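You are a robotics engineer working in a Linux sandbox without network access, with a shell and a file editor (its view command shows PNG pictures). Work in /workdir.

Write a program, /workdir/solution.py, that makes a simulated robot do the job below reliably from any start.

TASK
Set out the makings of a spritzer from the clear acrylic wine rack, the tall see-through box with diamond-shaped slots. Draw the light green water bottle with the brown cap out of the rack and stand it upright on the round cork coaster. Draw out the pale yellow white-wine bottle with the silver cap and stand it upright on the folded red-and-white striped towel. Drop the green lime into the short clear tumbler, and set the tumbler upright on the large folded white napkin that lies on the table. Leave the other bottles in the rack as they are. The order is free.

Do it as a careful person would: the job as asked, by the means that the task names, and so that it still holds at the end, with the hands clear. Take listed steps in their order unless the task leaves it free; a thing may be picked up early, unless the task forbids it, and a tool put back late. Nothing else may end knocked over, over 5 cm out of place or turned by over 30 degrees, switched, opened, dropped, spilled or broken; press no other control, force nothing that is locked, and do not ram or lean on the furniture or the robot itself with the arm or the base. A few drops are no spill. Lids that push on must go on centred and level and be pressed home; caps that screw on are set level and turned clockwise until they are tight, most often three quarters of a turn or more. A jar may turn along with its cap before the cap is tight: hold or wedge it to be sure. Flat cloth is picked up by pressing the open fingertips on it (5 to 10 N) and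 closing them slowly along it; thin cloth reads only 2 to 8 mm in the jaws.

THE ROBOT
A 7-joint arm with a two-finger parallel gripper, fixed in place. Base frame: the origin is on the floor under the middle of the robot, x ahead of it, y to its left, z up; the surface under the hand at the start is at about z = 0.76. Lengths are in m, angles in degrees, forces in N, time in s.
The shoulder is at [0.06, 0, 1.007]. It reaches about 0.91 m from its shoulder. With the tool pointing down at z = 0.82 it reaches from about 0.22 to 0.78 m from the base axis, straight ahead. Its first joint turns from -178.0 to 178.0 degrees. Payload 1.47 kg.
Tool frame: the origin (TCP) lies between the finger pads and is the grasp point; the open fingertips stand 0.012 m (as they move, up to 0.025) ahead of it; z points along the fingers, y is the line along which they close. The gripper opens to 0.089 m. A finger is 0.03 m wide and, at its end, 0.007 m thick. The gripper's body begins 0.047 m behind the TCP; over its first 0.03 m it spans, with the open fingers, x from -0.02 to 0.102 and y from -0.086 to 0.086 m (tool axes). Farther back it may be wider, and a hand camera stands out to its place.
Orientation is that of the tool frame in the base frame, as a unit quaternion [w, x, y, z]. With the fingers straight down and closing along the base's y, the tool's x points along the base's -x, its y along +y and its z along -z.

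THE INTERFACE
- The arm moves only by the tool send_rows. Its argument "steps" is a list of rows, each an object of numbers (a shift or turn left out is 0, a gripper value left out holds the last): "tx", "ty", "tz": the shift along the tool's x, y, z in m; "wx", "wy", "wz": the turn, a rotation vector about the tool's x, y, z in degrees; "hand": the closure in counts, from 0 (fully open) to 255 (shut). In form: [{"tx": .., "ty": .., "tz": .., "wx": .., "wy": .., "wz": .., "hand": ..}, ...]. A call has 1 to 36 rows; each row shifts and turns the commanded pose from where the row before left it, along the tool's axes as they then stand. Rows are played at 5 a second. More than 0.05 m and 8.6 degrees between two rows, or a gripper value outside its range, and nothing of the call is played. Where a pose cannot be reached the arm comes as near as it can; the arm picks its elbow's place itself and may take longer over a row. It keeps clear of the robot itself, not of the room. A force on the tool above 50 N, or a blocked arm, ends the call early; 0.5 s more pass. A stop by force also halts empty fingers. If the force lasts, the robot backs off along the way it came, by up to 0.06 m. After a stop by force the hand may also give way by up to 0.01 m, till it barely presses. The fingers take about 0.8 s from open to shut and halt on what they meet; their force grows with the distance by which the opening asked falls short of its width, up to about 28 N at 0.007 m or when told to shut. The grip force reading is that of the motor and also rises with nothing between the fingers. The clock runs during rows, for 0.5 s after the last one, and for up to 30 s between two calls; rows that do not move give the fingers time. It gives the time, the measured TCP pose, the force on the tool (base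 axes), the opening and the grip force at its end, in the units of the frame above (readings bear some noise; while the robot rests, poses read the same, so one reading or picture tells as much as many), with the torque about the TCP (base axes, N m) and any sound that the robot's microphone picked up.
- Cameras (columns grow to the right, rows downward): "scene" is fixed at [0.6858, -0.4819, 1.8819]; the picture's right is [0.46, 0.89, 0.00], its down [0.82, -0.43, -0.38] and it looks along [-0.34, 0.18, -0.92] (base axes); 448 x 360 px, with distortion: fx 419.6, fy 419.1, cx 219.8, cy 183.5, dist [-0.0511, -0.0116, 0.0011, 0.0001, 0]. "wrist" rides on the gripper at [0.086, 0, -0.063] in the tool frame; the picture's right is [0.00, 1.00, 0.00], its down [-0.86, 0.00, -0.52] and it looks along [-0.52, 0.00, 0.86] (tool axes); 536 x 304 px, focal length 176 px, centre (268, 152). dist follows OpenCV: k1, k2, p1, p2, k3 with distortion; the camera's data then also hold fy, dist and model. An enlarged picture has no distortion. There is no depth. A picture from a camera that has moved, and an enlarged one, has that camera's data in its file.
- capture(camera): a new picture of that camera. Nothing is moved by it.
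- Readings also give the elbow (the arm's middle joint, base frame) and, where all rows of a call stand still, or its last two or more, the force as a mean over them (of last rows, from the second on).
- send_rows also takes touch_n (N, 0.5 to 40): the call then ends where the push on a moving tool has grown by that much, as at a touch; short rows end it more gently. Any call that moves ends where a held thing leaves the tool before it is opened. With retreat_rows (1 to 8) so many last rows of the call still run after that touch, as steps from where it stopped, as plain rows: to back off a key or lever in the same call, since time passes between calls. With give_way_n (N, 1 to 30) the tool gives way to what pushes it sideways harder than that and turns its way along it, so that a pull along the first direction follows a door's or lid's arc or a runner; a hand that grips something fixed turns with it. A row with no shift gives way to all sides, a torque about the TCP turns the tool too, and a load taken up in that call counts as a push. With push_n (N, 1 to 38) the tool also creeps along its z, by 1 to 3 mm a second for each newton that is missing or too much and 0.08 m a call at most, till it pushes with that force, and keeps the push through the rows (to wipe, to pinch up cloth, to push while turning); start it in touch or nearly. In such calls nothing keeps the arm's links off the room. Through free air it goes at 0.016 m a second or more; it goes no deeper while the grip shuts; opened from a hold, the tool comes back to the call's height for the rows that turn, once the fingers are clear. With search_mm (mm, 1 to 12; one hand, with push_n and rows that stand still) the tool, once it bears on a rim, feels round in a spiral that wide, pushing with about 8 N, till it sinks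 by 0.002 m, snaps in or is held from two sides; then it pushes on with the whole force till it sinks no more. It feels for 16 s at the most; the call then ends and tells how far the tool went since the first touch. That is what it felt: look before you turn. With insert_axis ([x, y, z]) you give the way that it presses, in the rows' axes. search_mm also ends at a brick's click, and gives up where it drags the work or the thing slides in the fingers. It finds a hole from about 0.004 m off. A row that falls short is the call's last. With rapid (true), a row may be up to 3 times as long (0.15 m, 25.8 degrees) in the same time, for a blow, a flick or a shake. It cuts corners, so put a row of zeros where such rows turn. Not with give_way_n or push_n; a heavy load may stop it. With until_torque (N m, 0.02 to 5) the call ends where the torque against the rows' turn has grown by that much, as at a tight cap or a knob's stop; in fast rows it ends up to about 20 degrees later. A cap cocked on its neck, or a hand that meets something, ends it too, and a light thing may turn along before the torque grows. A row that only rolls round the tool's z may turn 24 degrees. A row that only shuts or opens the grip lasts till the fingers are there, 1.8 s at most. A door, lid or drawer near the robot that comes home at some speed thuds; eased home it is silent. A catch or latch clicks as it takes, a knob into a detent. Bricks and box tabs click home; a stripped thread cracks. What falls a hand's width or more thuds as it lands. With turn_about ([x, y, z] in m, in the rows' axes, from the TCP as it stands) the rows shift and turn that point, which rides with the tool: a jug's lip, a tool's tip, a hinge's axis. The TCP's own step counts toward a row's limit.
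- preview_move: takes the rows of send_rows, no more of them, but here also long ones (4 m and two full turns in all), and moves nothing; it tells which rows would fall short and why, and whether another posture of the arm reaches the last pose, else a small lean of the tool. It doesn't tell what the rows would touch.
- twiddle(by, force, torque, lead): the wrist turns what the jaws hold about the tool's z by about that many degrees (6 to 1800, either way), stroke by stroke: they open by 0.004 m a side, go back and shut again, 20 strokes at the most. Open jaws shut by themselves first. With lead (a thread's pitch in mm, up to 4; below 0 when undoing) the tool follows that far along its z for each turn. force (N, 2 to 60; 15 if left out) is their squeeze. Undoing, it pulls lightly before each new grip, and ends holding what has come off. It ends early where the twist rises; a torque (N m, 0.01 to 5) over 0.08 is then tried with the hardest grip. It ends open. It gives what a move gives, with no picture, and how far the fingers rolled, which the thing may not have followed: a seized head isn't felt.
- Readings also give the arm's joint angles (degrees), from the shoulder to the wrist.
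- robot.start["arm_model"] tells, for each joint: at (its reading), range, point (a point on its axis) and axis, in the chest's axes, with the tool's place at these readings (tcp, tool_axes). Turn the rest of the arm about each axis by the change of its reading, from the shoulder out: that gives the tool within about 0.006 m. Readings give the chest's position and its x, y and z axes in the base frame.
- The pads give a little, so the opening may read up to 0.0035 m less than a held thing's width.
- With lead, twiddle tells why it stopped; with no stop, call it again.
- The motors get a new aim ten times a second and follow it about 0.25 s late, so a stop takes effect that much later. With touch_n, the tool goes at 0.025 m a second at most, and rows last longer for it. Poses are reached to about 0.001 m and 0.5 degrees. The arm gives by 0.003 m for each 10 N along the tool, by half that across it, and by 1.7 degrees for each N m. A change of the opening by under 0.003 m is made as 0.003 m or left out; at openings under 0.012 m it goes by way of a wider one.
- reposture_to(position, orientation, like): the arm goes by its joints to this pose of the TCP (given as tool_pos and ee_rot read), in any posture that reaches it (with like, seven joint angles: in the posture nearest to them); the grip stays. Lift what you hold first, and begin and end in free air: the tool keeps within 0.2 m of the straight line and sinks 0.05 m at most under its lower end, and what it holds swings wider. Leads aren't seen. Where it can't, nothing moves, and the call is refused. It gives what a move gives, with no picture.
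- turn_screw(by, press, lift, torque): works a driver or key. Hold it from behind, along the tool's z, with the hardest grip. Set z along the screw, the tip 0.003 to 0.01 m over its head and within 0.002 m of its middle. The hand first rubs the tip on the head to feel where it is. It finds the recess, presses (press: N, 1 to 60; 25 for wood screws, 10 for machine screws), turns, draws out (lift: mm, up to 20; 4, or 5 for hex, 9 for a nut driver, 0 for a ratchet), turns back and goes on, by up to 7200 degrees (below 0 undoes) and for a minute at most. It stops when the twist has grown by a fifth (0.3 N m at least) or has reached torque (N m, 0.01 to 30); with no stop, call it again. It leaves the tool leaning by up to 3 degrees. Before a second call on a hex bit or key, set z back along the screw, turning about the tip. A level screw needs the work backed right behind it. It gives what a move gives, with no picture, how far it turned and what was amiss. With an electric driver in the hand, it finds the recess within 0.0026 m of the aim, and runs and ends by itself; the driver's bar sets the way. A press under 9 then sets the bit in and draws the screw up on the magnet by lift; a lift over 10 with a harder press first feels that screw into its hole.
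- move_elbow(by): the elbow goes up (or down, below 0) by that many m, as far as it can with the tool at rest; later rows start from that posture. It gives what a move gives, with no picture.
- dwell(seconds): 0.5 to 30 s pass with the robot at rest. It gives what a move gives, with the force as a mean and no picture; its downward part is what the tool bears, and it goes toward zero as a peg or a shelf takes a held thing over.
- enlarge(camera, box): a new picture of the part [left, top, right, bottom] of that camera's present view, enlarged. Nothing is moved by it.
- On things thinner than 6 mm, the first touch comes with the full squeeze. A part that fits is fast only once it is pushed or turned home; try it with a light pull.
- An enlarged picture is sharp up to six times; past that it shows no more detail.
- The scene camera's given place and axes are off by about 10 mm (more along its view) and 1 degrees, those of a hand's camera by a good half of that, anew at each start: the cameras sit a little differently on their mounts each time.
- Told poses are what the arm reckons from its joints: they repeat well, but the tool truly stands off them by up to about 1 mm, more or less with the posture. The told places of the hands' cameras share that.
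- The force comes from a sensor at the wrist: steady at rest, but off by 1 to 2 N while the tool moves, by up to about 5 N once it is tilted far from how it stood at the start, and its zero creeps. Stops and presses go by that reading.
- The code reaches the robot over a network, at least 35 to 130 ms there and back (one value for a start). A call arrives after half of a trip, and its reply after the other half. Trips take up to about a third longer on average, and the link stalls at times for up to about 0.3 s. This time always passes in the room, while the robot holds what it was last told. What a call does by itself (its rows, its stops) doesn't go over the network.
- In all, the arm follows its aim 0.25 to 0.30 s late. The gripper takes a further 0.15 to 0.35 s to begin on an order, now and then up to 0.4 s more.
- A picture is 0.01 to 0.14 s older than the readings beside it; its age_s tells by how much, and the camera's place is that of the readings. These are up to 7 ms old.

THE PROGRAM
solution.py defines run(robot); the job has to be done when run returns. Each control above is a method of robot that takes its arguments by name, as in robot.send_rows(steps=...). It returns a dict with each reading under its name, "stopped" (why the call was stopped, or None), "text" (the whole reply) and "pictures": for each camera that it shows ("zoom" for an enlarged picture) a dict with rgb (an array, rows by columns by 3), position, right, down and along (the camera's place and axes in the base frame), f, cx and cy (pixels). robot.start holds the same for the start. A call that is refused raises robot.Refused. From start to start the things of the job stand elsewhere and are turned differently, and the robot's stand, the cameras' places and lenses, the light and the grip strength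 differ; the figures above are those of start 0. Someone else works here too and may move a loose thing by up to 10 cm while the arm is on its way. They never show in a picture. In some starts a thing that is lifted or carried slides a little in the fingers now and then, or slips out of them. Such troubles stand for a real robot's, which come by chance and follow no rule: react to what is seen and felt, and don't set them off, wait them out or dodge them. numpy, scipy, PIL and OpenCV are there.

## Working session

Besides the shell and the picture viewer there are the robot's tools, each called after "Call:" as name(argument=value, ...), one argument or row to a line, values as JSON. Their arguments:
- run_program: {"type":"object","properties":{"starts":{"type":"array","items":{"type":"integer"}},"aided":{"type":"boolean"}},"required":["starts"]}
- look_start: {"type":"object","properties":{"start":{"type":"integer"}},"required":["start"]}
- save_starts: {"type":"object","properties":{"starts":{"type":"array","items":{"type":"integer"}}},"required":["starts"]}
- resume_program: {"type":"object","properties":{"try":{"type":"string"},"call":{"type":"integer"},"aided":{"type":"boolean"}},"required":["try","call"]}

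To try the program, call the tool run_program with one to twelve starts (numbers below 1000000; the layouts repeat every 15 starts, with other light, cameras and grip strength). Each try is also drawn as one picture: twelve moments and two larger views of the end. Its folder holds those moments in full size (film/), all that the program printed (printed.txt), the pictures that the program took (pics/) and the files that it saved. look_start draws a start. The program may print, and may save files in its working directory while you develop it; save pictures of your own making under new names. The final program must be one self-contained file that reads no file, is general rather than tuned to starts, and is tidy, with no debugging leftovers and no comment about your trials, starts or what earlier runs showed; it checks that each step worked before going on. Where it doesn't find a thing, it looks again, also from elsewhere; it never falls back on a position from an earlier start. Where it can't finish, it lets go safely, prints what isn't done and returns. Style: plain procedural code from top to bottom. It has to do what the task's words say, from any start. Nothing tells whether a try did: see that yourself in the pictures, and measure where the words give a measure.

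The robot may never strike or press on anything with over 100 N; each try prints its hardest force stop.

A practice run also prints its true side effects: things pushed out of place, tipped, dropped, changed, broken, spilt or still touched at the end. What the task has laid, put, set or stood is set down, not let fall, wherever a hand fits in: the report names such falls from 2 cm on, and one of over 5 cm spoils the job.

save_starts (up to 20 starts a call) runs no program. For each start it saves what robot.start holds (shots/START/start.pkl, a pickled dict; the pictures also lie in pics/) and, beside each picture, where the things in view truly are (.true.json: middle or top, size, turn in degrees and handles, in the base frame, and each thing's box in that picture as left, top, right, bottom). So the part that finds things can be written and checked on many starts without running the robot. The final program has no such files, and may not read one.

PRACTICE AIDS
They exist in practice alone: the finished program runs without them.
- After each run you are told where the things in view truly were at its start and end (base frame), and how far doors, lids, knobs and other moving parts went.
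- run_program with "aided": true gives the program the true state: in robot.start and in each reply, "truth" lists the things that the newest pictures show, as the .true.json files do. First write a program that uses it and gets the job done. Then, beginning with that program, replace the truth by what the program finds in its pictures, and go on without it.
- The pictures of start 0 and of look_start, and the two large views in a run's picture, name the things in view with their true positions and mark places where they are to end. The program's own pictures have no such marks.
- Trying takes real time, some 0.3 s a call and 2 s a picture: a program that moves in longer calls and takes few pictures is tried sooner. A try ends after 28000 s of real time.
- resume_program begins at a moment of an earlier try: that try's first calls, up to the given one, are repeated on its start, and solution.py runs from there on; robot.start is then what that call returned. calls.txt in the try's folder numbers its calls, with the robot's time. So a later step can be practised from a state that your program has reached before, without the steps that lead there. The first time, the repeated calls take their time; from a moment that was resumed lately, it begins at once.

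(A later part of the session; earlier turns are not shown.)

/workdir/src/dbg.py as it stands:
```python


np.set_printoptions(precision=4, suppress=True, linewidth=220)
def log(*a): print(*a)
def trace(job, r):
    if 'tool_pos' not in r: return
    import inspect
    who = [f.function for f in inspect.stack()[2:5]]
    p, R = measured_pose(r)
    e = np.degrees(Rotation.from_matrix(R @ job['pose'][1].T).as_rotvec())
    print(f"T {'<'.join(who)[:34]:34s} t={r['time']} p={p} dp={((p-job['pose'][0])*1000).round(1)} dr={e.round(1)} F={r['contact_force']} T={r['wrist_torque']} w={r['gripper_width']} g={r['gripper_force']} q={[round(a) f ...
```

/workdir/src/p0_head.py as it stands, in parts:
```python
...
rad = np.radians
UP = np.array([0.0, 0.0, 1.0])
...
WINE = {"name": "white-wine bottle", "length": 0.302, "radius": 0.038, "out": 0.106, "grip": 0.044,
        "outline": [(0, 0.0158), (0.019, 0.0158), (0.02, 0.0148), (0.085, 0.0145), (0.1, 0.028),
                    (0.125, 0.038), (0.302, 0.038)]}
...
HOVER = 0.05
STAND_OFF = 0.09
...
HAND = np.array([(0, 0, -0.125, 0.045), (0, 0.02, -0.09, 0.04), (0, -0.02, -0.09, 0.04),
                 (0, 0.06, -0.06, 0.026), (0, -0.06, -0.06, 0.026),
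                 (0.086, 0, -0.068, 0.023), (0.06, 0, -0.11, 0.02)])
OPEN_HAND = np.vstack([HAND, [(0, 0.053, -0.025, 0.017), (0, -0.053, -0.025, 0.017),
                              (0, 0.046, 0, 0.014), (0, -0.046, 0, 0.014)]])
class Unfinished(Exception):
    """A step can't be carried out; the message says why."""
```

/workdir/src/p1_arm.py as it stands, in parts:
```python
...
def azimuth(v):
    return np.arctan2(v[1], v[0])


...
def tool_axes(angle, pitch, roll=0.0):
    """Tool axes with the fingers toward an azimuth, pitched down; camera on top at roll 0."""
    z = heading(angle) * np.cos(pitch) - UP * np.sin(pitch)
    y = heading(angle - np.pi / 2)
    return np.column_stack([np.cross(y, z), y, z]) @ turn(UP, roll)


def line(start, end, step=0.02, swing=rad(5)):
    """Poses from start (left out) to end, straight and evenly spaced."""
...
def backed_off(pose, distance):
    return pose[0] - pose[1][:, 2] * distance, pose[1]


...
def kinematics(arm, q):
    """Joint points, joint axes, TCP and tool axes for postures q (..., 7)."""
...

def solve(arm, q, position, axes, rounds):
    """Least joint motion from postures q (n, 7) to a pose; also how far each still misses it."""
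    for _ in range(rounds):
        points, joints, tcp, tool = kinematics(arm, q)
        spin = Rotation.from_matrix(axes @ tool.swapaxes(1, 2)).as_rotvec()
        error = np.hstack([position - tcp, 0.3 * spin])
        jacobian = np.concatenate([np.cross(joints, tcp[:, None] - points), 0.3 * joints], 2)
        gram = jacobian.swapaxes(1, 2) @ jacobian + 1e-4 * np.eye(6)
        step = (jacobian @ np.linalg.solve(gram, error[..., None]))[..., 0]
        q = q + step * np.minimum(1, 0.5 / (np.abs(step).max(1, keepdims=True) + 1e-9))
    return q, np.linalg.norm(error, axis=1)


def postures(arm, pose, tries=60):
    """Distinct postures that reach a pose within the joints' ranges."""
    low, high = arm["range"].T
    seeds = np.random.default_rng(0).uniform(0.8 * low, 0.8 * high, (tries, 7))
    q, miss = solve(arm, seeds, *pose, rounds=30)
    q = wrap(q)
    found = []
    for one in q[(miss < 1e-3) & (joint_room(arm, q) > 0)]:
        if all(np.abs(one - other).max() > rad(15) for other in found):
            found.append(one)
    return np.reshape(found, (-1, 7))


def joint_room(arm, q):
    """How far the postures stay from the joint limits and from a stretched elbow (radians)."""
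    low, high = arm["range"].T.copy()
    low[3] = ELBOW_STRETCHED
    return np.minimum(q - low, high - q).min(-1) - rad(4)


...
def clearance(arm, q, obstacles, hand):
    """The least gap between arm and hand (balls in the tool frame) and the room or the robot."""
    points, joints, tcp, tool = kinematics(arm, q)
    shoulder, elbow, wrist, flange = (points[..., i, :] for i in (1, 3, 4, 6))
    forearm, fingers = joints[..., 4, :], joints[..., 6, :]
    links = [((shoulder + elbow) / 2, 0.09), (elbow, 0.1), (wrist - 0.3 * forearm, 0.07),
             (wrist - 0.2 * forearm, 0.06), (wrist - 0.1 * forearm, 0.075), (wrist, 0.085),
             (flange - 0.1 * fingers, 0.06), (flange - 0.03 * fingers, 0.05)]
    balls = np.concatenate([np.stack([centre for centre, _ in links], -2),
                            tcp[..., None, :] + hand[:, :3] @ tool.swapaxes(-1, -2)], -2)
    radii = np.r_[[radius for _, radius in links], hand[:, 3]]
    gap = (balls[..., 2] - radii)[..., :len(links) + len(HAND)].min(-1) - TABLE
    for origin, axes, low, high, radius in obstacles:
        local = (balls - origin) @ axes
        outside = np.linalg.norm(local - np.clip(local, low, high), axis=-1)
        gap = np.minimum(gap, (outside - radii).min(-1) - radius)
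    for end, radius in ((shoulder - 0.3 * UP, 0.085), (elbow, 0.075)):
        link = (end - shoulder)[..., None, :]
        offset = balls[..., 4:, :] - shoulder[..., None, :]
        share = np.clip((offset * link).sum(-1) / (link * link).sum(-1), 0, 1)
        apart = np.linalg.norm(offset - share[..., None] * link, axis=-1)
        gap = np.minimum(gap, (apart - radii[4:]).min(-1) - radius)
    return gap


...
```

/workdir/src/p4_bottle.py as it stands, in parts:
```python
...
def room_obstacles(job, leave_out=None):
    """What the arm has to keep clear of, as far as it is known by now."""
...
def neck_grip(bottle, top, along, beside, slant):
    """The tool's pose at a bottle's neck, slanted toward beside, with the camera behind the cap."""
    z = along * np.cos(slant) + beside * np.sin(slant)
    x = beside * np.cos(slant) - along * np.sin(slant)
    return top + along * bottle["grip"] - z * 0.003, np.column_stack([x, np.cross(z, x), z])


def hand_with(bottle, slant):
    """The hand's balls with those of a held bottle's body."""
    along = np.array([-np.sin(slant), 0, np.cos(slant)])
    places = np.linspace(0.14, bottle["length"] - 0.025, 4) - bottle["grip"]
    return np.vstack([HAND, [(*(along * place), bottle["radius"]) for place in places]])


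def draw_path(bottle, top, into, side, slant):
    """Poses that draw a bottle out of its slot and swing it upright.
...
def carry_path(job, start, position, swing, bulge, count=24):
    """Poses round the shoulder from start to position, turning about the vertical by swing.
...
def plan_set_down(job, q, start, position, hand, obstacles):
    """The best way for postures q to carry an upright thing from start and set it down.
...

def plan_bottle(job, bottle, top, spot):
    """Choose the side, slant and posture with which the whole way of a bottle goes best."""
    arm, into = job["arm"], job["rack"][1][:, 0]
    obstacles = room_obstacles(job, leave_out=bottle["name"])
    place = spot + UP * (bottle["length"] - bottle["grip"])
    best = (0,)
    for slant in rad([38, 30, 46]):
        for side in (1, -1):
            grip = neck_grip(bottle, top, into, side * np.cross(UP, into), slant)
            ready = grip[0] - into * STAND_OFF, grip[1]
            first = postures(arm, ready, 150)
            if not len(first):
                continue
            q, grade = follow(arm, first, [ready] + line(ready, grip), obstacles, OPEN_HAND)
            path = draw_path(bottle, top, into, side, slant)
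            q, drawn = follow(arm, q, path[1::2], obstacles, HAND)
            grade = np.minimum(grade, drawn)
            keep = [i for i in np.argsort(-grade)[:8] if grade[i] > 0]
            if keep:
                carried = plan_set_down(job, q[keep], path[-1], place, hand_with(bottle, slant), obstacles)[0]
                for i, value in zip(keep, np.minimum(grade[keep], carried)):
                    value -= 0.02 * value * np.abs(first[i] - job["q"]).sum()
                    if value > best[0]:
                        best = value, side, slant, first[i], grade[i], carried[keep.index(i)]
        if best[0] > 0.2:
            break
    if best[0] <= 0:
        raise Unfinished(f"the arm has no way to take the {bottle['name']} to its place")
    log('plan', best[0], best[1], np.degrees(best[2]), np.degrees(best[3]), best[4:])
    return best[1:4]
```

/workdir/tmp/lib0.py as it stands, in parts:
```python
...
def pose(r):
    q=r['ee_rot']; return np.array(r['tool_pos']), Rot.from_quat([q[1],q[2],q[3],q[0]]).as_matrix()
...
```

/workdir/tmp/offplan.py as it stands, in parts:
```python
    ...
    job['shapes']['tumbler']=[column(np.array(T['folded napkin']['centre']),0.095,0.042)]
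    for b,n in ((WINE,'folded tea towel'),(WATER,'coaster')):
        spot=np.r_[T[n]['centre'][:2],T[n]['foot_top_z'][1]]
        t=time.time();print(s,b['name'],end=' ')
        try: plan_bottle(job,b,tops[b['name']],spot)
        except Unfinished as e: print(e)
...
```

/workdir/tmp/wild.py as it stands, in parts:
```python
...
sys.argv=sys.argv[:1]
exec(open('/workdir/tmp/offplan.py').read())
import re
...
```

```bash
cd /workdir && python3 - <<'EOF'
p='src/p1_arm.py';s=open(p).read()
a=s.index('def solve(');b=s.index('def postures(')
s=s[:a]+'''def jacobians(arm, q):
    """TCP, tool axes and the transposed Jacobian, with turns counted at a lever of 0.3 m."""
    points, joints, tcp, tool = kinematics(arm, q)
    return tcp, tool, np.concatenate([np.cross(joints, tcp[..., None, :] - points), 0.3 * joints], -1)


def solve(arm, q, position, axes, rounds):
    """Least joint motion from postures q (n, 7) to a pose; also how far each still misses it."""
    for _ in range(rounds):
        tcp, tool, jacobian = jacobians(arm, q)
        spin = Rotation.from_matrix(axes @ tool.swapaxes(1, 2), assume_valid=True).as_rotvec()
        error = np.hstack([position - tcp, 0.3 * spin])
        gram = jacobian.swapaxes(1, 2) @ jacobian + 1e-4 * np.eye(6)
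        step = (jacobian @ np.linalg.solve(gram, error[..., None]))[..., 0]
        q = q + step * np.minimum(1, 0.5 / (np.abs(step).max(1, keepdims=True) + 1e-9))
    return q, np.linalg.norm(error, axis=1)


'''.replace(", assume_valid=True","")+s[b:]
a=s.index('    for end, radius in ((shoulder')
s=s[:a]+'''    own = ((shoulder, shoulder - 0.3 * UP, 0.085, 4), (shoulder, elbow, 0.075, 4),
           (wrist - 0.3 * forearm, wrist - 0.05 * forearm, 0.05, len(links)))
    for start, end, radius, first in own:
        link, offset = (end - start)[..., None, :], balls[..., first:, :] - start[..., None, :]
        share = np.clip((offset * link).sum(-1) / (link * link).sum(-1), 0, 1)
        apart = np.linalg.norm(offset - share[..., None] * link, axis=-1)
        gap = np.minimum(gap, (apart - radii[first:]).min(-1) - radius)
    return gap


def follow(arm, q, path, obstacles, hand, wanted=0.03):
    """Where postures q (n, 7) end when the tool runs through a path, and how well each does.

    A pose of the path may hold one value for each posture. The grade is 1 at best and lies below
    0 where the arm can't follow or would touch something. wanted is the gap that counts as full,
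    for all poses or for each."""
    grade, track = np.ones(len(q)), []
    for position, axes in path:
        q, miss = solve(arm, q, position, axes, rounds=3)
        grade[miss > 1e-3] = -1
        track.append(q)
    track = np.array(track)
    grade = np.minimum(grade, joint_room(arm, track).min(0) / rad(20))
    alive = grade > 0
    jacobian = jacobians(arm, track[:, alive])[2]
    agility = np.sqrt(np.abs(np.linalg.eigvalsh(jacobian.swapaxes(-1, -2) @ jacobian)[..., 0]))
    gaps = clearance(arm, track[:, alive], obstacles, hand) / np.reshape(wanted, (-1, 1))
    grade[alive] = np.minimum(grade[alive], np.minimum(gaps, (agility - 0.015) / 0.03).min(0))
    return q, grade


def routes(arm, start, pose, obstacles, hand, seed, count=240):
    """Ways of the tool from posture start to a pose, which end in various postures.

    The arm picks its own posture as it follows the tool, so the way decides how it arrives.
    Returns the ways (positions, axes), the postures at their ends and their grades, best first."""
    random = np.random.default_rng(seed)
    position, axes = kinematics(arm, start)[2:]
    goals = postures(arm, pose)
    goals = goals[np.argsort(np.linalg.norm(goals - start, axis=1))]
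    share = np.linspace(0, 1, 41)[1:, None, None]
    spin = Rotation.from_matrix(pose[1] @ axes.T).as_rotvec()
    positions = position + share * (pose[0] - position)
    turns = Rotation.from_rotvec(share[:, 0] * spin).as_matrix()[:, None] @ axes
    if len(goals):
        goal = goals[(random.random(count) ** 2 * len(goals)).astype(int)]
        bend = random.normal(0, 1, (count, 7)) * random.random((count, 1))
        curved = kinematics(arm, start + share * (goal - start) + 4 * share * (1 - share) * bend)[2:]
        positions, turns = np.hstack([positions, curved[0]]), np.hstack([turns, curved[1]])
    wanted = 0.03 + 0.05 * np.sin(np.pi * share.ravel())
    q, grade = follow(arm, np.tile(start, (positions.shape[1], 1)), zip(positions, turns), obstacles, hand, wanted)
    length = (np.linalg.norm(np.diff(positions, axis=0), axis=-1)
              + 0.15 * np.linalg.norm(np.diff(turns, axis=0), axis=(-1, -2))).sum(0)
    grade = grade / (1 + 0.2 * (length - length[0]))
    order = [i for i in np.argsort(-grade) if grade[i] > 0]
    kept = []
    for i in order:
        if all(np.abs(q[i] - q[k]).max() > rad(12) for k in kept):
            kept.append(i)
    return [list(zip(positions[:, i], turns[:, i])) for i in kept], q[kept], grade[kept]
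'''
open(p,'w').write(s)
p='src/p0_head.py';s=open(p).read()
s=s.replace("(0.086, 0, -0.068, 0.023), (0.06, 0, -0.11, 0.02)])","(0.086, 0, -0.068, 0.023), (0.06, 0, -0.11, 0.02), (-0.048, 0, -0.1, 0.022)])")
open(p,'w').write(s)
p='src/p4_bottle.py';s=open(p).read()
a=s.index('def plan_bottle(')
s=s[:a]+'''def plan_bottle(job, bottle, top, spot):
    """Choose the side, slant and route with which the whole way of a bottle goes best."""
    arm, into = job["arm"], job["rack"][1][:, 0]
    obstacles = room_obstacles(job, leave_out=bottle["name"])
    place = spot + UP * (bottle["length"] - bottle["grip"])
    best = (0,)
    for seed,slant in enumerate(rad([38, 38, 30, 46])):
        for side in (1, -1):
            grip = neck_grip(bottle, top, into, side * np.cross(UP, into), slant)
            ready = grip[0] - into * STAND_OFF, grip[1]
            ways, first, there = routes(arm, job["q"], ready, room_obstacles(job), OPEN_HAND, seed)
            if not len(first):
                continue
            q, grade = follow(arm, first, line(ready, grip), obstacles, OPEN_HAND)
            path = draw_path(bottle, top, into, side, slant)
            q, drawn = follow(arm, q, path[1::2], obstacles, HAND)
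            grade = np.minimum(np.minimum(grade, drawn), there * 1.3)
            keep = [i for i in np.argsort(-grade)[:8] if grade[i] > 0]
            if keep:
                carried = plan_set_down(job, q[keep], path[-1], place, hand_with(bottle, slant), obstacles)[0]
                for i, value in zip(keep, np.minimum(grade[keep], carried)):
                    if value > best[0]:
                        best = value, side, slant, ways[i], first[i], q[i], there[i], drawn[i], carried[keep.index(i)], seed, len(keep)
        if best[0] > 0.3:
            break
    if best[0] <= 0:
        raise Unfinished(f"the arm has no way to take the {bottle['name']} to its place")
    log('plan %.2f'%best[0], best[1], np.degrees(best[2]), np.degrees(best[4]).round(), np.round(best[6:],2))
    job['endq']=best[5]
    return best[1:4]
'''
open(p,'w').write(s)
p='tmp/offplan.py';s=open(p).read()
s=s.replace("    for b,n in ((WINE","""    nap=np.array(T['folded napkin']['centre']); pose=(nap+UP*0.25,tool_axes(azimuth(nap-[.06,0,0]),rad(75)))
    w,q,g=routes(job['arm'],job['q'],pose,room_obstacles(job),OPEN_HAND,0); job['q']=q[0]; print(s,'from',np.degrees(q[0]).round(),g[0].round(2))
    for b,n in ((WINE""")
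s=s.replace("try: plan_bottle(job,b,tops[b['name']],spot)","""try:
            side,sl,_=plan_bottle(job,b,tops[b['name']],spot)
            st_=draw_path(b,tops[b['name']],into,side,sl)[-1]; place=spot+UP*(b['length']-b['grip'])
            g,sw,bu=plan_set_down(job,job['endq'][None],st_,place,hand_with(b,sl),room_obstacles(job,b['name']))
            cp=carry_path(job,st_,place+UP*HOVER,sw[0],bu[0]); cp+=line(cp[-1],backed_off(cp[-1],0.08))
            job['q']=follow(job['arm'],job['endq'][None],cp,[],HAND)[0][0]""")
open(p,'w').write(s)
EOF
OMP_NUM_THREADS=1 python3 tmp/offplan.py $(seq 0 14) | sed 's/np.float64//g'
```

```text
0 from [-142.   25.  103.  111.  147.  -64. -148.] 0.52
0 white-wine bottle plan 0.59 1 38.0 [-112.   63.   80.  112.  -65.  -19.  -92.] [0.56 0.95 0.97 0.   3.  ]
0 water bottle plan 0.41 1 38.0 [-126.   92.  101.  110.  -48.   14. -130.] [0.9 0.5 1.  0.  4. ]
  time 0.7
1 from [-56. -20.  16. 133.   8.  51.  -6.] 0.99
1 white-wine bottle plan 0.42 1 38.0 [-112.   74.   94.  108.   -3.   -4. -161.] [0.46 0.58 0.95 0.   7.  ]
1 water bottle plan 0.41 -1 38.0 [  8.  63. -74.  98.  66. -18.  89.] [0.32 1.   1.   1.   2.  ]
  time 1.2
2 from [-13. -56. -28. 151. -29.  68.  26.] 0.36
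2 white-wine bottle plan 0.56 1 38.0 [ 53. -74. -90. 122. -69.  -9. -98.] [0.6  0.92 0.97 0.   3.  ]
2 water bottle plan 0.41 1 38.0 [  41.  -88.  -79.  118.  -26.   16. -146.] [0.4  0.77 1.   0.   3.  ]
  time 0.8
3 from [-29. -15.  -4. 130.  -2.  50.   1.] 0.99
3 white-wine bottle plan 0.59 1 38.0 [-113.   65.   82.  114.  -58.  -17. -100.] [0.51 0.95 0.97 0.   8.  ]
3 water bottle plan 0.41 1 38.0 [-126.   93.  101.  110.  -49.   14. -129.] [0.94 0.47 0.98 0.   6.  ]
  time 0.8
4 from [-60.  17.  26.  95.  -9.  56.   6.] 0.69
4 white-wine bottle plan 0.60 1 38.0 [-97.  62.  74. 101. -56. -19. -98.] [0.55 0.96 0.97 0.   4.  ]
4 water bottle plan 0.41 1 38.0 [-115.   82.   95.  104.  -29.    5. -142.] [0.53 0.47 0.98 0.   5.  ]
  time 0.7
5 from [-98. -41.  27. 145.  23.  60. -19.] 0.29
5 white-wine bottle plan 0.43 1 38.0 [  46.  -76.  -80.  128.   -4.   -2. -159.] [0.33 0.63 0.95 0.   2.  ]
5 water bottle plan 0.06 -1 38.0 [ 19.  57. -89. 130.  14. -31. 135.] [0.78 1.   0.06 0.   1.  ]
  time 2.8
6 from [ 10. -36. -36. 139. -27.  58.  21.] 0.95
6 white-wine bottle plan 0.60 1 38.0 [  83.  -62. -106.  101.  -57.  -19.  -97.] [0.93 0.96 0.97 0.   7.  ]
6 water bottle plan 0.77 -1 38.0 [ 21.  83. -93. 103.  52.   2. 121.] [0.59 0.91 0.82 0.   2.  ]
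  time 0.9
7 from [-48. -19.  -3. 133.  -1.  51.   1.] 0.79
7 white-wine bottle plan 0.56 1 38.0 [-105.   76.   86.  100.  -66.   -7. -100.] [0.62 0.92 0.95 0.   5.  ]
7 water bottle plan 0.71 -1 38.0 [ 17.  73. -90. 108.  23.  -9. 141.] [0.54 1.   0.98 0.   1.  ]
  time 0.6
8 from [-60.   3.  -5. 110.   0.  52.  -0.] 0.98
8 white-wine bottle plan 0.59 1 38.0 [-112.   76.   92.  107.  -21.   -3. -146.] [0.51 0.86 0.95 0.   6.  ]
8 water bottle plan 0.73 -1 46.0 [  10.   93. -100.   97.   71.   11.  110.] [0.56 0.97 0.97 3.   1.  ]
  time 2.4
9 from [-85. -47.  46. 139.  40.  66. -32.] 0.64
9 white-wine bottle plan 0.40 1 38.0 [-107.   60.   83.  118.  -33.  -23. -121.] [0.31 0.96 0.97 1.   2.  ]
9 water bottle plan 0.86 1 29.999999999999996 [-124.   70.   92.  121.  -22.  -13. -140.] [0.84 1.   0.86 2.   8.  ]
  time 2.5
10 from [ 15. -35.   3. 145.   3.  55.  -2.] 1.0
10 white-wine bottle plan 0.58 1 38.0 [ 139.  -38. -119.  117.  -33.  -39.  -99.] [0.72 0.95 0.98 0.   4.  ]
10 water bottle plan 0.33 1 38.0 [ 106.  -70.  -86.  124.  -14.  -14. -147.] [0.26 0.76 0.91 0.   5.  ]
  time 0.8
11 from [-101.   -1.   58.  115.    1.   51.   -1.] 0.97
11 white-wine bottle plan 0.55 1 38.0 [  46.  -77.  -80.  128.   -6.   -2. -158.] [0.44 0.7  0.95 0.   6.  ]
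11 water bottle plan 0.98 -1 38.0 [ 19.  56. -89. 130.  15. -31. 134.] [0.78 1.   0.98 0.   1.  ]
  time 0.8
12 from [-105.  -55.   31.  150.   32.   69.  -28.] 0.63
12 white-wine bottle plan 0.39 1 38.0 [-134.   77.  100.  128.   -6.   -2. -158.] [0.3  0.67 0.66 0.   1.  ]
12 water bottle plan 0.45 -1 38.0 [ 13.  39. -72. 126.  39. -38.  98.] [0.34 1.   0.98 0.   1.  ]
  time 0.8
13 from [-12. -28. -22. 138. -14.  53.  11.] 0.97
13 white-wine bottle plan 0.59 1 38.0 [  67.  -65.  -97.  115.  -54.  -17. -105.] [0.69 0.95 0.97 0.   8.  ]
13 water bottle plan 0.41 1 38.0 [  52.  -81.  -82.  113.  -12.    8. -156.] [0.58 0.77 0.41 0.   6.  ]
  time 0.8
14 from [-78. -32.  27. 140.  19.  55. -15.] 0.42
14 white-wine bottle plan 0.41 1 38.0 [-115.   57.   87.  130.  -29.  -27. -123.] [0.32 0.92 0.98 0.   5.  ]
14 water bottle plan 0.41 1 38.0 [-133.   80.   97.  127.  -30.   -1. -138.] [0.82 0.65 0.78 0.   6.  ]
  time 0.8
```

```bash
cd /workdir; ls; ls src tmp runs; cat build.sh; cat src/p0_head.py src/p1_arm.py
```

```text
build.sh
pics
runs
shots
solution.py
src
start0
tmp
runs:
002_start1
003_start0
004_start0
005_start0
006_start0
007_start0
008_start0

src:
dbg.py
p0_head.py
p1_arm.py
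p2_move.py
p4_bottle.py
t1.py
t2.py

tmp:
kin.py
kin2.py
lib0.py
m.png
meas.py
mont.py
offplan.py
reach.py
wild.py
#!/bin/bash
cd /workdir/src; cat "$@" > ../solution.py
"""Set out the makings of a spritzer: two bottles from the rack, and a lime in a tumbler."""

import cv2
import numpy as np
from scipy import ndimage
from scipy.optimize import least_squares
from scipy.spatial.transform import Rotation

rad = np.radians
UP = np.array([0.0, 0.0, 1.0])
TABLE = 0.76
ELBOW_STRETCHED = rad(28)
OPEN, SHUT = 0, 255

# Sizes in m. "out" is how far a bottle sticks out of the rack, "grip" where the pads take its
# neck, both measured from the top of the cap. "outline" lists (distance from that top, radius).
WINE = {"name": "white-wine bottle", "length": 0.302, "radius": 0.038, "out": 0.106, "grip": 0.044,
        "outline": [(0, 0.0158), (0.019, 0.0158), (0.02, 0.0148), (0.085, 0.0145), (0.1, 0.028),
                    (0.125, 0.038), (0.302, 0.038)]}
WATER = {"name": "water bottle", "length": 0.28, "radius": 0.039, "out": 0.098, "grip": 0.037,
         "outline": [(0, 0.016), (0.05, 0.0158), (0.08, 0.021), (0.12, 0.032), (0.16, 0.039),
                     (0.28, 0.039)]}
SLOT_HEIGHT = 0.145
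SLOT_PITCH = 0.153
HOVER = 0.05
STAND_OFF = 0.09

# The hand as balls (x, y, z, radius) in the tool frame: body, knuckles and camera; open fingers.
HAND = np.array([(0, 0, -0.125, 0.045), (0, 0.02, -0.09, 0.04), (0, -0.02, -0.09, 0.04),
                 (0, 0.06, -0.06, 0.026), (0, -0.06, -0.06, 0.026),
                 (0.086, 0, -0.068, 0.023), (0.06, 0, -0.11, 0.02), (-0.048, 0, -0.1, 0.022)])
OPEN_HAND = np.vstack([HAND, [(0, 0.053, -0.025, 0.017), (0, -0.053, -0.025, 0.017),
                              (0, 0.046, 0, 0.014), (0, -0.046, 0, 0.014)]])


class Unfinished(Exception):
    """A step can't be carried out; the message says why."""


# ---------------------------------------------------------------- geometry

def unit(v):
    return v / np.linalg.norm(v, axis=-1, keepdims=True)


def heading(angle):
    """The level unit vector at an azimuth (radians)."""
    return np.array([np.cos(angle), np.sin(angle), 0.0])


def azimuth(v):
    return np.arctan2(v[1], v[0])


def wrap(angle):
    return (angle + np.pi) % (2 * np.pi) - np.pi


def turn(axis, angle):
    return Rotation.from_rotvec(unit(np.asarray(axis, float)) * angle).as_matrix()


def tool_axes(angle, pitch, roll=0.0):
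    """Tool axes with the fingers toward an azimuth, pitched down; camera on top at roll 0."""
    z = heading(angle) * np.cos(pitch) - UP * np.sin(pitch)
    y = heading(angle - np.pi / 2)
    return np.column_stack([np.cross(y, z), y, z]) @ turn(UP, roll)


def line(start, end, step=0.02, swing=rad(5)):
    """Poses from start (left out) to end, straight and evenly spaced."""
    (p0, r0), (p1, r1) = start, end
    spin = Rotation.from_matrix(r1 @ r0.T).as_rotvec()
    count = int(max(np.linalg.norm(p1 - p0) / step, np.linalg.norm(spin) / swing)) + 1
    return [(p0 + (p1 - p0) * s, Rotation.from_rotvec(spin * s).as_matrix() @ r0)
            for s in np.arange(1, count + 1) / count]


def backed_off(pose, distance):
    return pose[0] - pose[1][:, 2] * distance, pose[1]


def raised(pose, height):
    return pose[0] + UP * height, pose[1]


# ---------------------------------------------------------------- arm model

def arm_model(start):
    """The arm's joints in the base frame, from the robot's own description."""
    told = start["arm_model"]
    origin, axes = np.array(start["chest position"]), np.array(start["chest axes"]).T
    axis = unit(np.array(told["axis"]) @ axes.T)
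    return {"at": rad(told["at"]), "range": rad(told["range"]), "axis": axis,
            "cross": np.array([np.cross(np.eye(3), a) for a in axis]),
            "point": origin + np.array(told["point"]) @ axes.T,
            "tcp": origin + axes @ told["tcp"], "tool": axes @ np.array(told["tool_axes"]).T}


def kinematics(arm, q):
    """Joint points, joint axes, TCP and tool axes for postures q (..., 7)."""
    rot = np.broadcast_to(np.eye(3), q.shape[:-1] + (3, 3))
    shift, points, axes = 0.0, [], []
    for i, cross in enumerate(arm["cross"]):
        points.append(rot @ arm["point"][i] + shift)
        axes.append(rot @ arm["axis"][i])
        angle = (q[..., i] - arm["at"][i])[..., None, None]
        rot = rot @ (np.eye(3) + np.sin(angle) * cross + (1 - np.cos(angle)) * (cross @ cross))
        shift = points[-1] - rot @ arm["point"][i]
    return np.stack(points, -2), np.stack(axes, -2), rot @ arm["tcp"] + shift, rot @ arm["tool"]


def jacobians(arm, q):
    """TCP, tool axes and the transposed Jacobian, with turns counted at a lever of 0.3 m."""
    points, joints, tcp, tool = kinematics(arm, q)
    return tcp, tool, np.concatenate([np.cross(joints, tcp[..., None, :] - points), 0.3 * joints], -1)


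def solve(arm, q, position, axes, rounds):
    """Least joint motion from postures q (n, 7) to a pose; also how far each still misses it."""
    for _ in range(rounds):
        tcp, tool, jacobian = jacobians(arm, q)
        spin = Rotation.from_matrix(axes @ tool.swapaxes(1, 2)).as_rotvec()
        error = np.hstack([position - tcp, 0.3 * spin])
        gram = jacobian.swapaxes(1, 2) @ jacobian + 1e-4 * np.eye(6)
        step = (jacobian @ np.linalg.solve(gram, error[..., None]))[..., 0]
        q = q + step * np.minimum(1, 0.5 / (np.abs(step).max(1, keepdims=True) + 1e-9))
    return q, np.linalg.norm(error, axis=1)


def postures(arm, pose, tries=60):
    """Distinct postures that reach a pose within the joints' ranges."""
    low, high = arm["range"].T
    seeds = np.random.default_rng(0).uniform(0.8 * low, 0.8 * high, (tries, 7))
    q, miss = solve(arm, seeds, *pose, rounds=30)
    q = wrap(q)
    found = []
    for one in q[(miss < 1e-3) & (joint_room(arm, q) > 0)]:
        if all(np.abs(one - other).max() > rad(15) for other in found):
            found.append(one)
    return np.reshape(found, (-1, 7))


def joint_room(arm, q):
    """How far the postures stay from the joint limits and from a stretched elbow (radians)."""
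    low, high = arm["range"].T.copy()
    low[3] = ELBOW_STRETCHED
    return np.minimum(q - low, high - q).min(-1) - rad(4)


def box(frame, low, high, radius=0.0):
    """An obstacle: a box in a frame (origin, axes), grown by a radius."""
    return frame[0], frame[1], np.array(low, float), np.array(high, float), radius


def column(foot, height, radius):
    """An upright round obstacle."""
    return box((foot, np.eye(3)), (-0.7 * radius, -0.7 * radius, 0), (0.7 * radius, 0.7 * radius, height), 0) \
        if height < 3 * radius else box((foot, np.eye(3)), (0, 0, 0), (0, 0, height - 0.5 * radius), radius)


def clearance(arm, q, obstacles, hand):
    """The least gap between arm and hand (balls in the tool frame) and the room or the robot."""
    points, joints, tcp, tool = kinematics(arm, q)
    shoulder, elbow, wrist, flange = (points[..., i, :] for i in (1, 3, 4, 6))
    forearm, fingers = joints[..., 4, :], joints[..., 6, :]
    links = [((shoulder + elbow) / 2, 0.09), (elbow, 0.1), (wrist - 0.3 * forearm, 0.07),
             (wrist - 0.2 * forearm, 0.06), (wrist - 0.1 * forearm, 0.075), (wrist, 0.085),
             (flange - 0.1 * fingers, 0.06), (flange - 0.03 * fingers, 0.05)]
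    balls = np.concatenate([np.stack([centre for centre, _ in links], -2),
                            tcp[..., None, :] + hand[:, :3] @ tool.swapaxes(-1, -2)], -2)
    radii = np.r_[[radius for _, radius in links], hand[:, 3]]
    gap = (balls[..., 2] - radii)[..., :len(links) + len(HAND)].min(-1) - TABLE
    for origin, axes, low, high, radius in obstacles:
        local = (balls - origin) @ axes
        outside = np.linalg.norm(local - np.clip(local, low, high), axis=-1)
        gap = np.minimum(gap, (outside - radii).min(-1) - radius)
    own = ((shoulder, shoulder - 0.3 * UP, 0.085, 4), (shoulder, elbow, 0.075, 4),
           (wrist - 0.3 * forearm, wrist - 0.05 * forearm, 0.05, len(links)))
    for start, end, radius, first in own:
        link, offset = (end - start)[..., None, :], balls[..., first:, :] - start[..., None, :]
        share = np.clip((offset * link).sum(-1) / (link * link).sum(-1), 0, 1)
        apart = np.linalg.norm(offset - share[..., None] * link, axis=-1)
        gap = np.minimum(gap, (apart - radii[first:]).min(-1) - radius)
    return gap


def follow(arm, q, path, obstacles, hand, wanted=0.03):
    """Where postures q (n, 7) end when the tool runs through a path, and how well each does.

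    A pose of the path may hold one value for each posture. The grade is 1 at best and lies below
    0 where the arm can't follow or would touch something. wanted is the gap that counts as full,
    for all poses or for each."""
    grade, track = np.ones(len(q)), []
    for position, axes in path:
        q, miss = solve(arm, q, position, axes, rounds=3)
        grade[miss > 1e-3] = -1
        track.append(q)
    track = np.array(track)
    grade = np.minimum(grade, joint_room(arm, track).min(0) / rad(20))
    alive = grade > 0
    jacobian = jacobians(arm, track[:, alive])[2]
    agility = np.sqrt(np.abs(np.linalg.eigvalsh(jacobian.swapaxes(-1, -2) @ jacobian)[..., 0]))
    gaps = clearance(arm, track[:, alive], obstacles, hand) / np.reshape(wanted, (-1, 1))
    grade[alive] = np.minimum(grade[alive], np.minimum(gaps, (agility - 0.015) / 0.03).min(0))
    return q, grade


def routes(arm, start, pose, obstacles, hand, seed, count=240):
    """Ways of the tool from posture start to a pose, which end in various postures.

    The arm picks its own posture as it follows the tool, so the way decides how it arrives.
    Returns the ways (positions, axes), the postures at their ends and their grades, best first."""
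    random = np.random.default_rng(seed)
    position, axes = kinematics(arm, start)[2:]
    goals = postures(arm, pose)
    goals = goals[np.argsort(np.linalg.norm(goals - start, axis=1))]
    share = np.linspace(0, 1, 41)[1:, None, None]
    spin = Rotation.from_matrix(pose[1] @ axes.T).as_rotvec()
    positions = position + share * (pose[0] - position)
    turns = Rotation.from_rotvec(share[:, 0] * spin).as_matrix()[:, None] @ axes
    if len(goals):
        goal = goals[(random.random(count) ** 2 * len(goals)).astype(int)]
        bend = random.normal(0, 1, (count, 7)) * random.random((count, 1))
        curved = kinematics(arm, start + share * (goal - start) + 4 * share * (1 - share) * bend)[2:]
        positions, turns = np.hstack([positions, curved[0]]), np.hstack([turns, curved[1]])
    wanted = 0.03 + 0.05 * np.sin(np.pi * share.ravel())
    q, grade = follow(arm, np.tile(start, (positions.shape[1], 1)), zip(positions, turns), obstacles, hand, wanted)
    length = (np.linalg.norm(np.diff(positions, axis=0), axis=-1)
              + 0.15 * np.linalg.norm(np.diff(turns, axis=0), axis=(-1, -2))).sum(0)
    grade = grade / (1 + 0.2 * (length - length[0]))
    order = [i for i in np.argsort(-grade) if grade[i] > 0]
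    kept = []
    for i in order:
        if all(np.abs(q[i] - q[k]).max() > rad(12) for k in kept):
            kept.append(i)
    return [list(zip(positions[:, i], turns[:, i])) for i in kept], q[kept], grade[kept]
```

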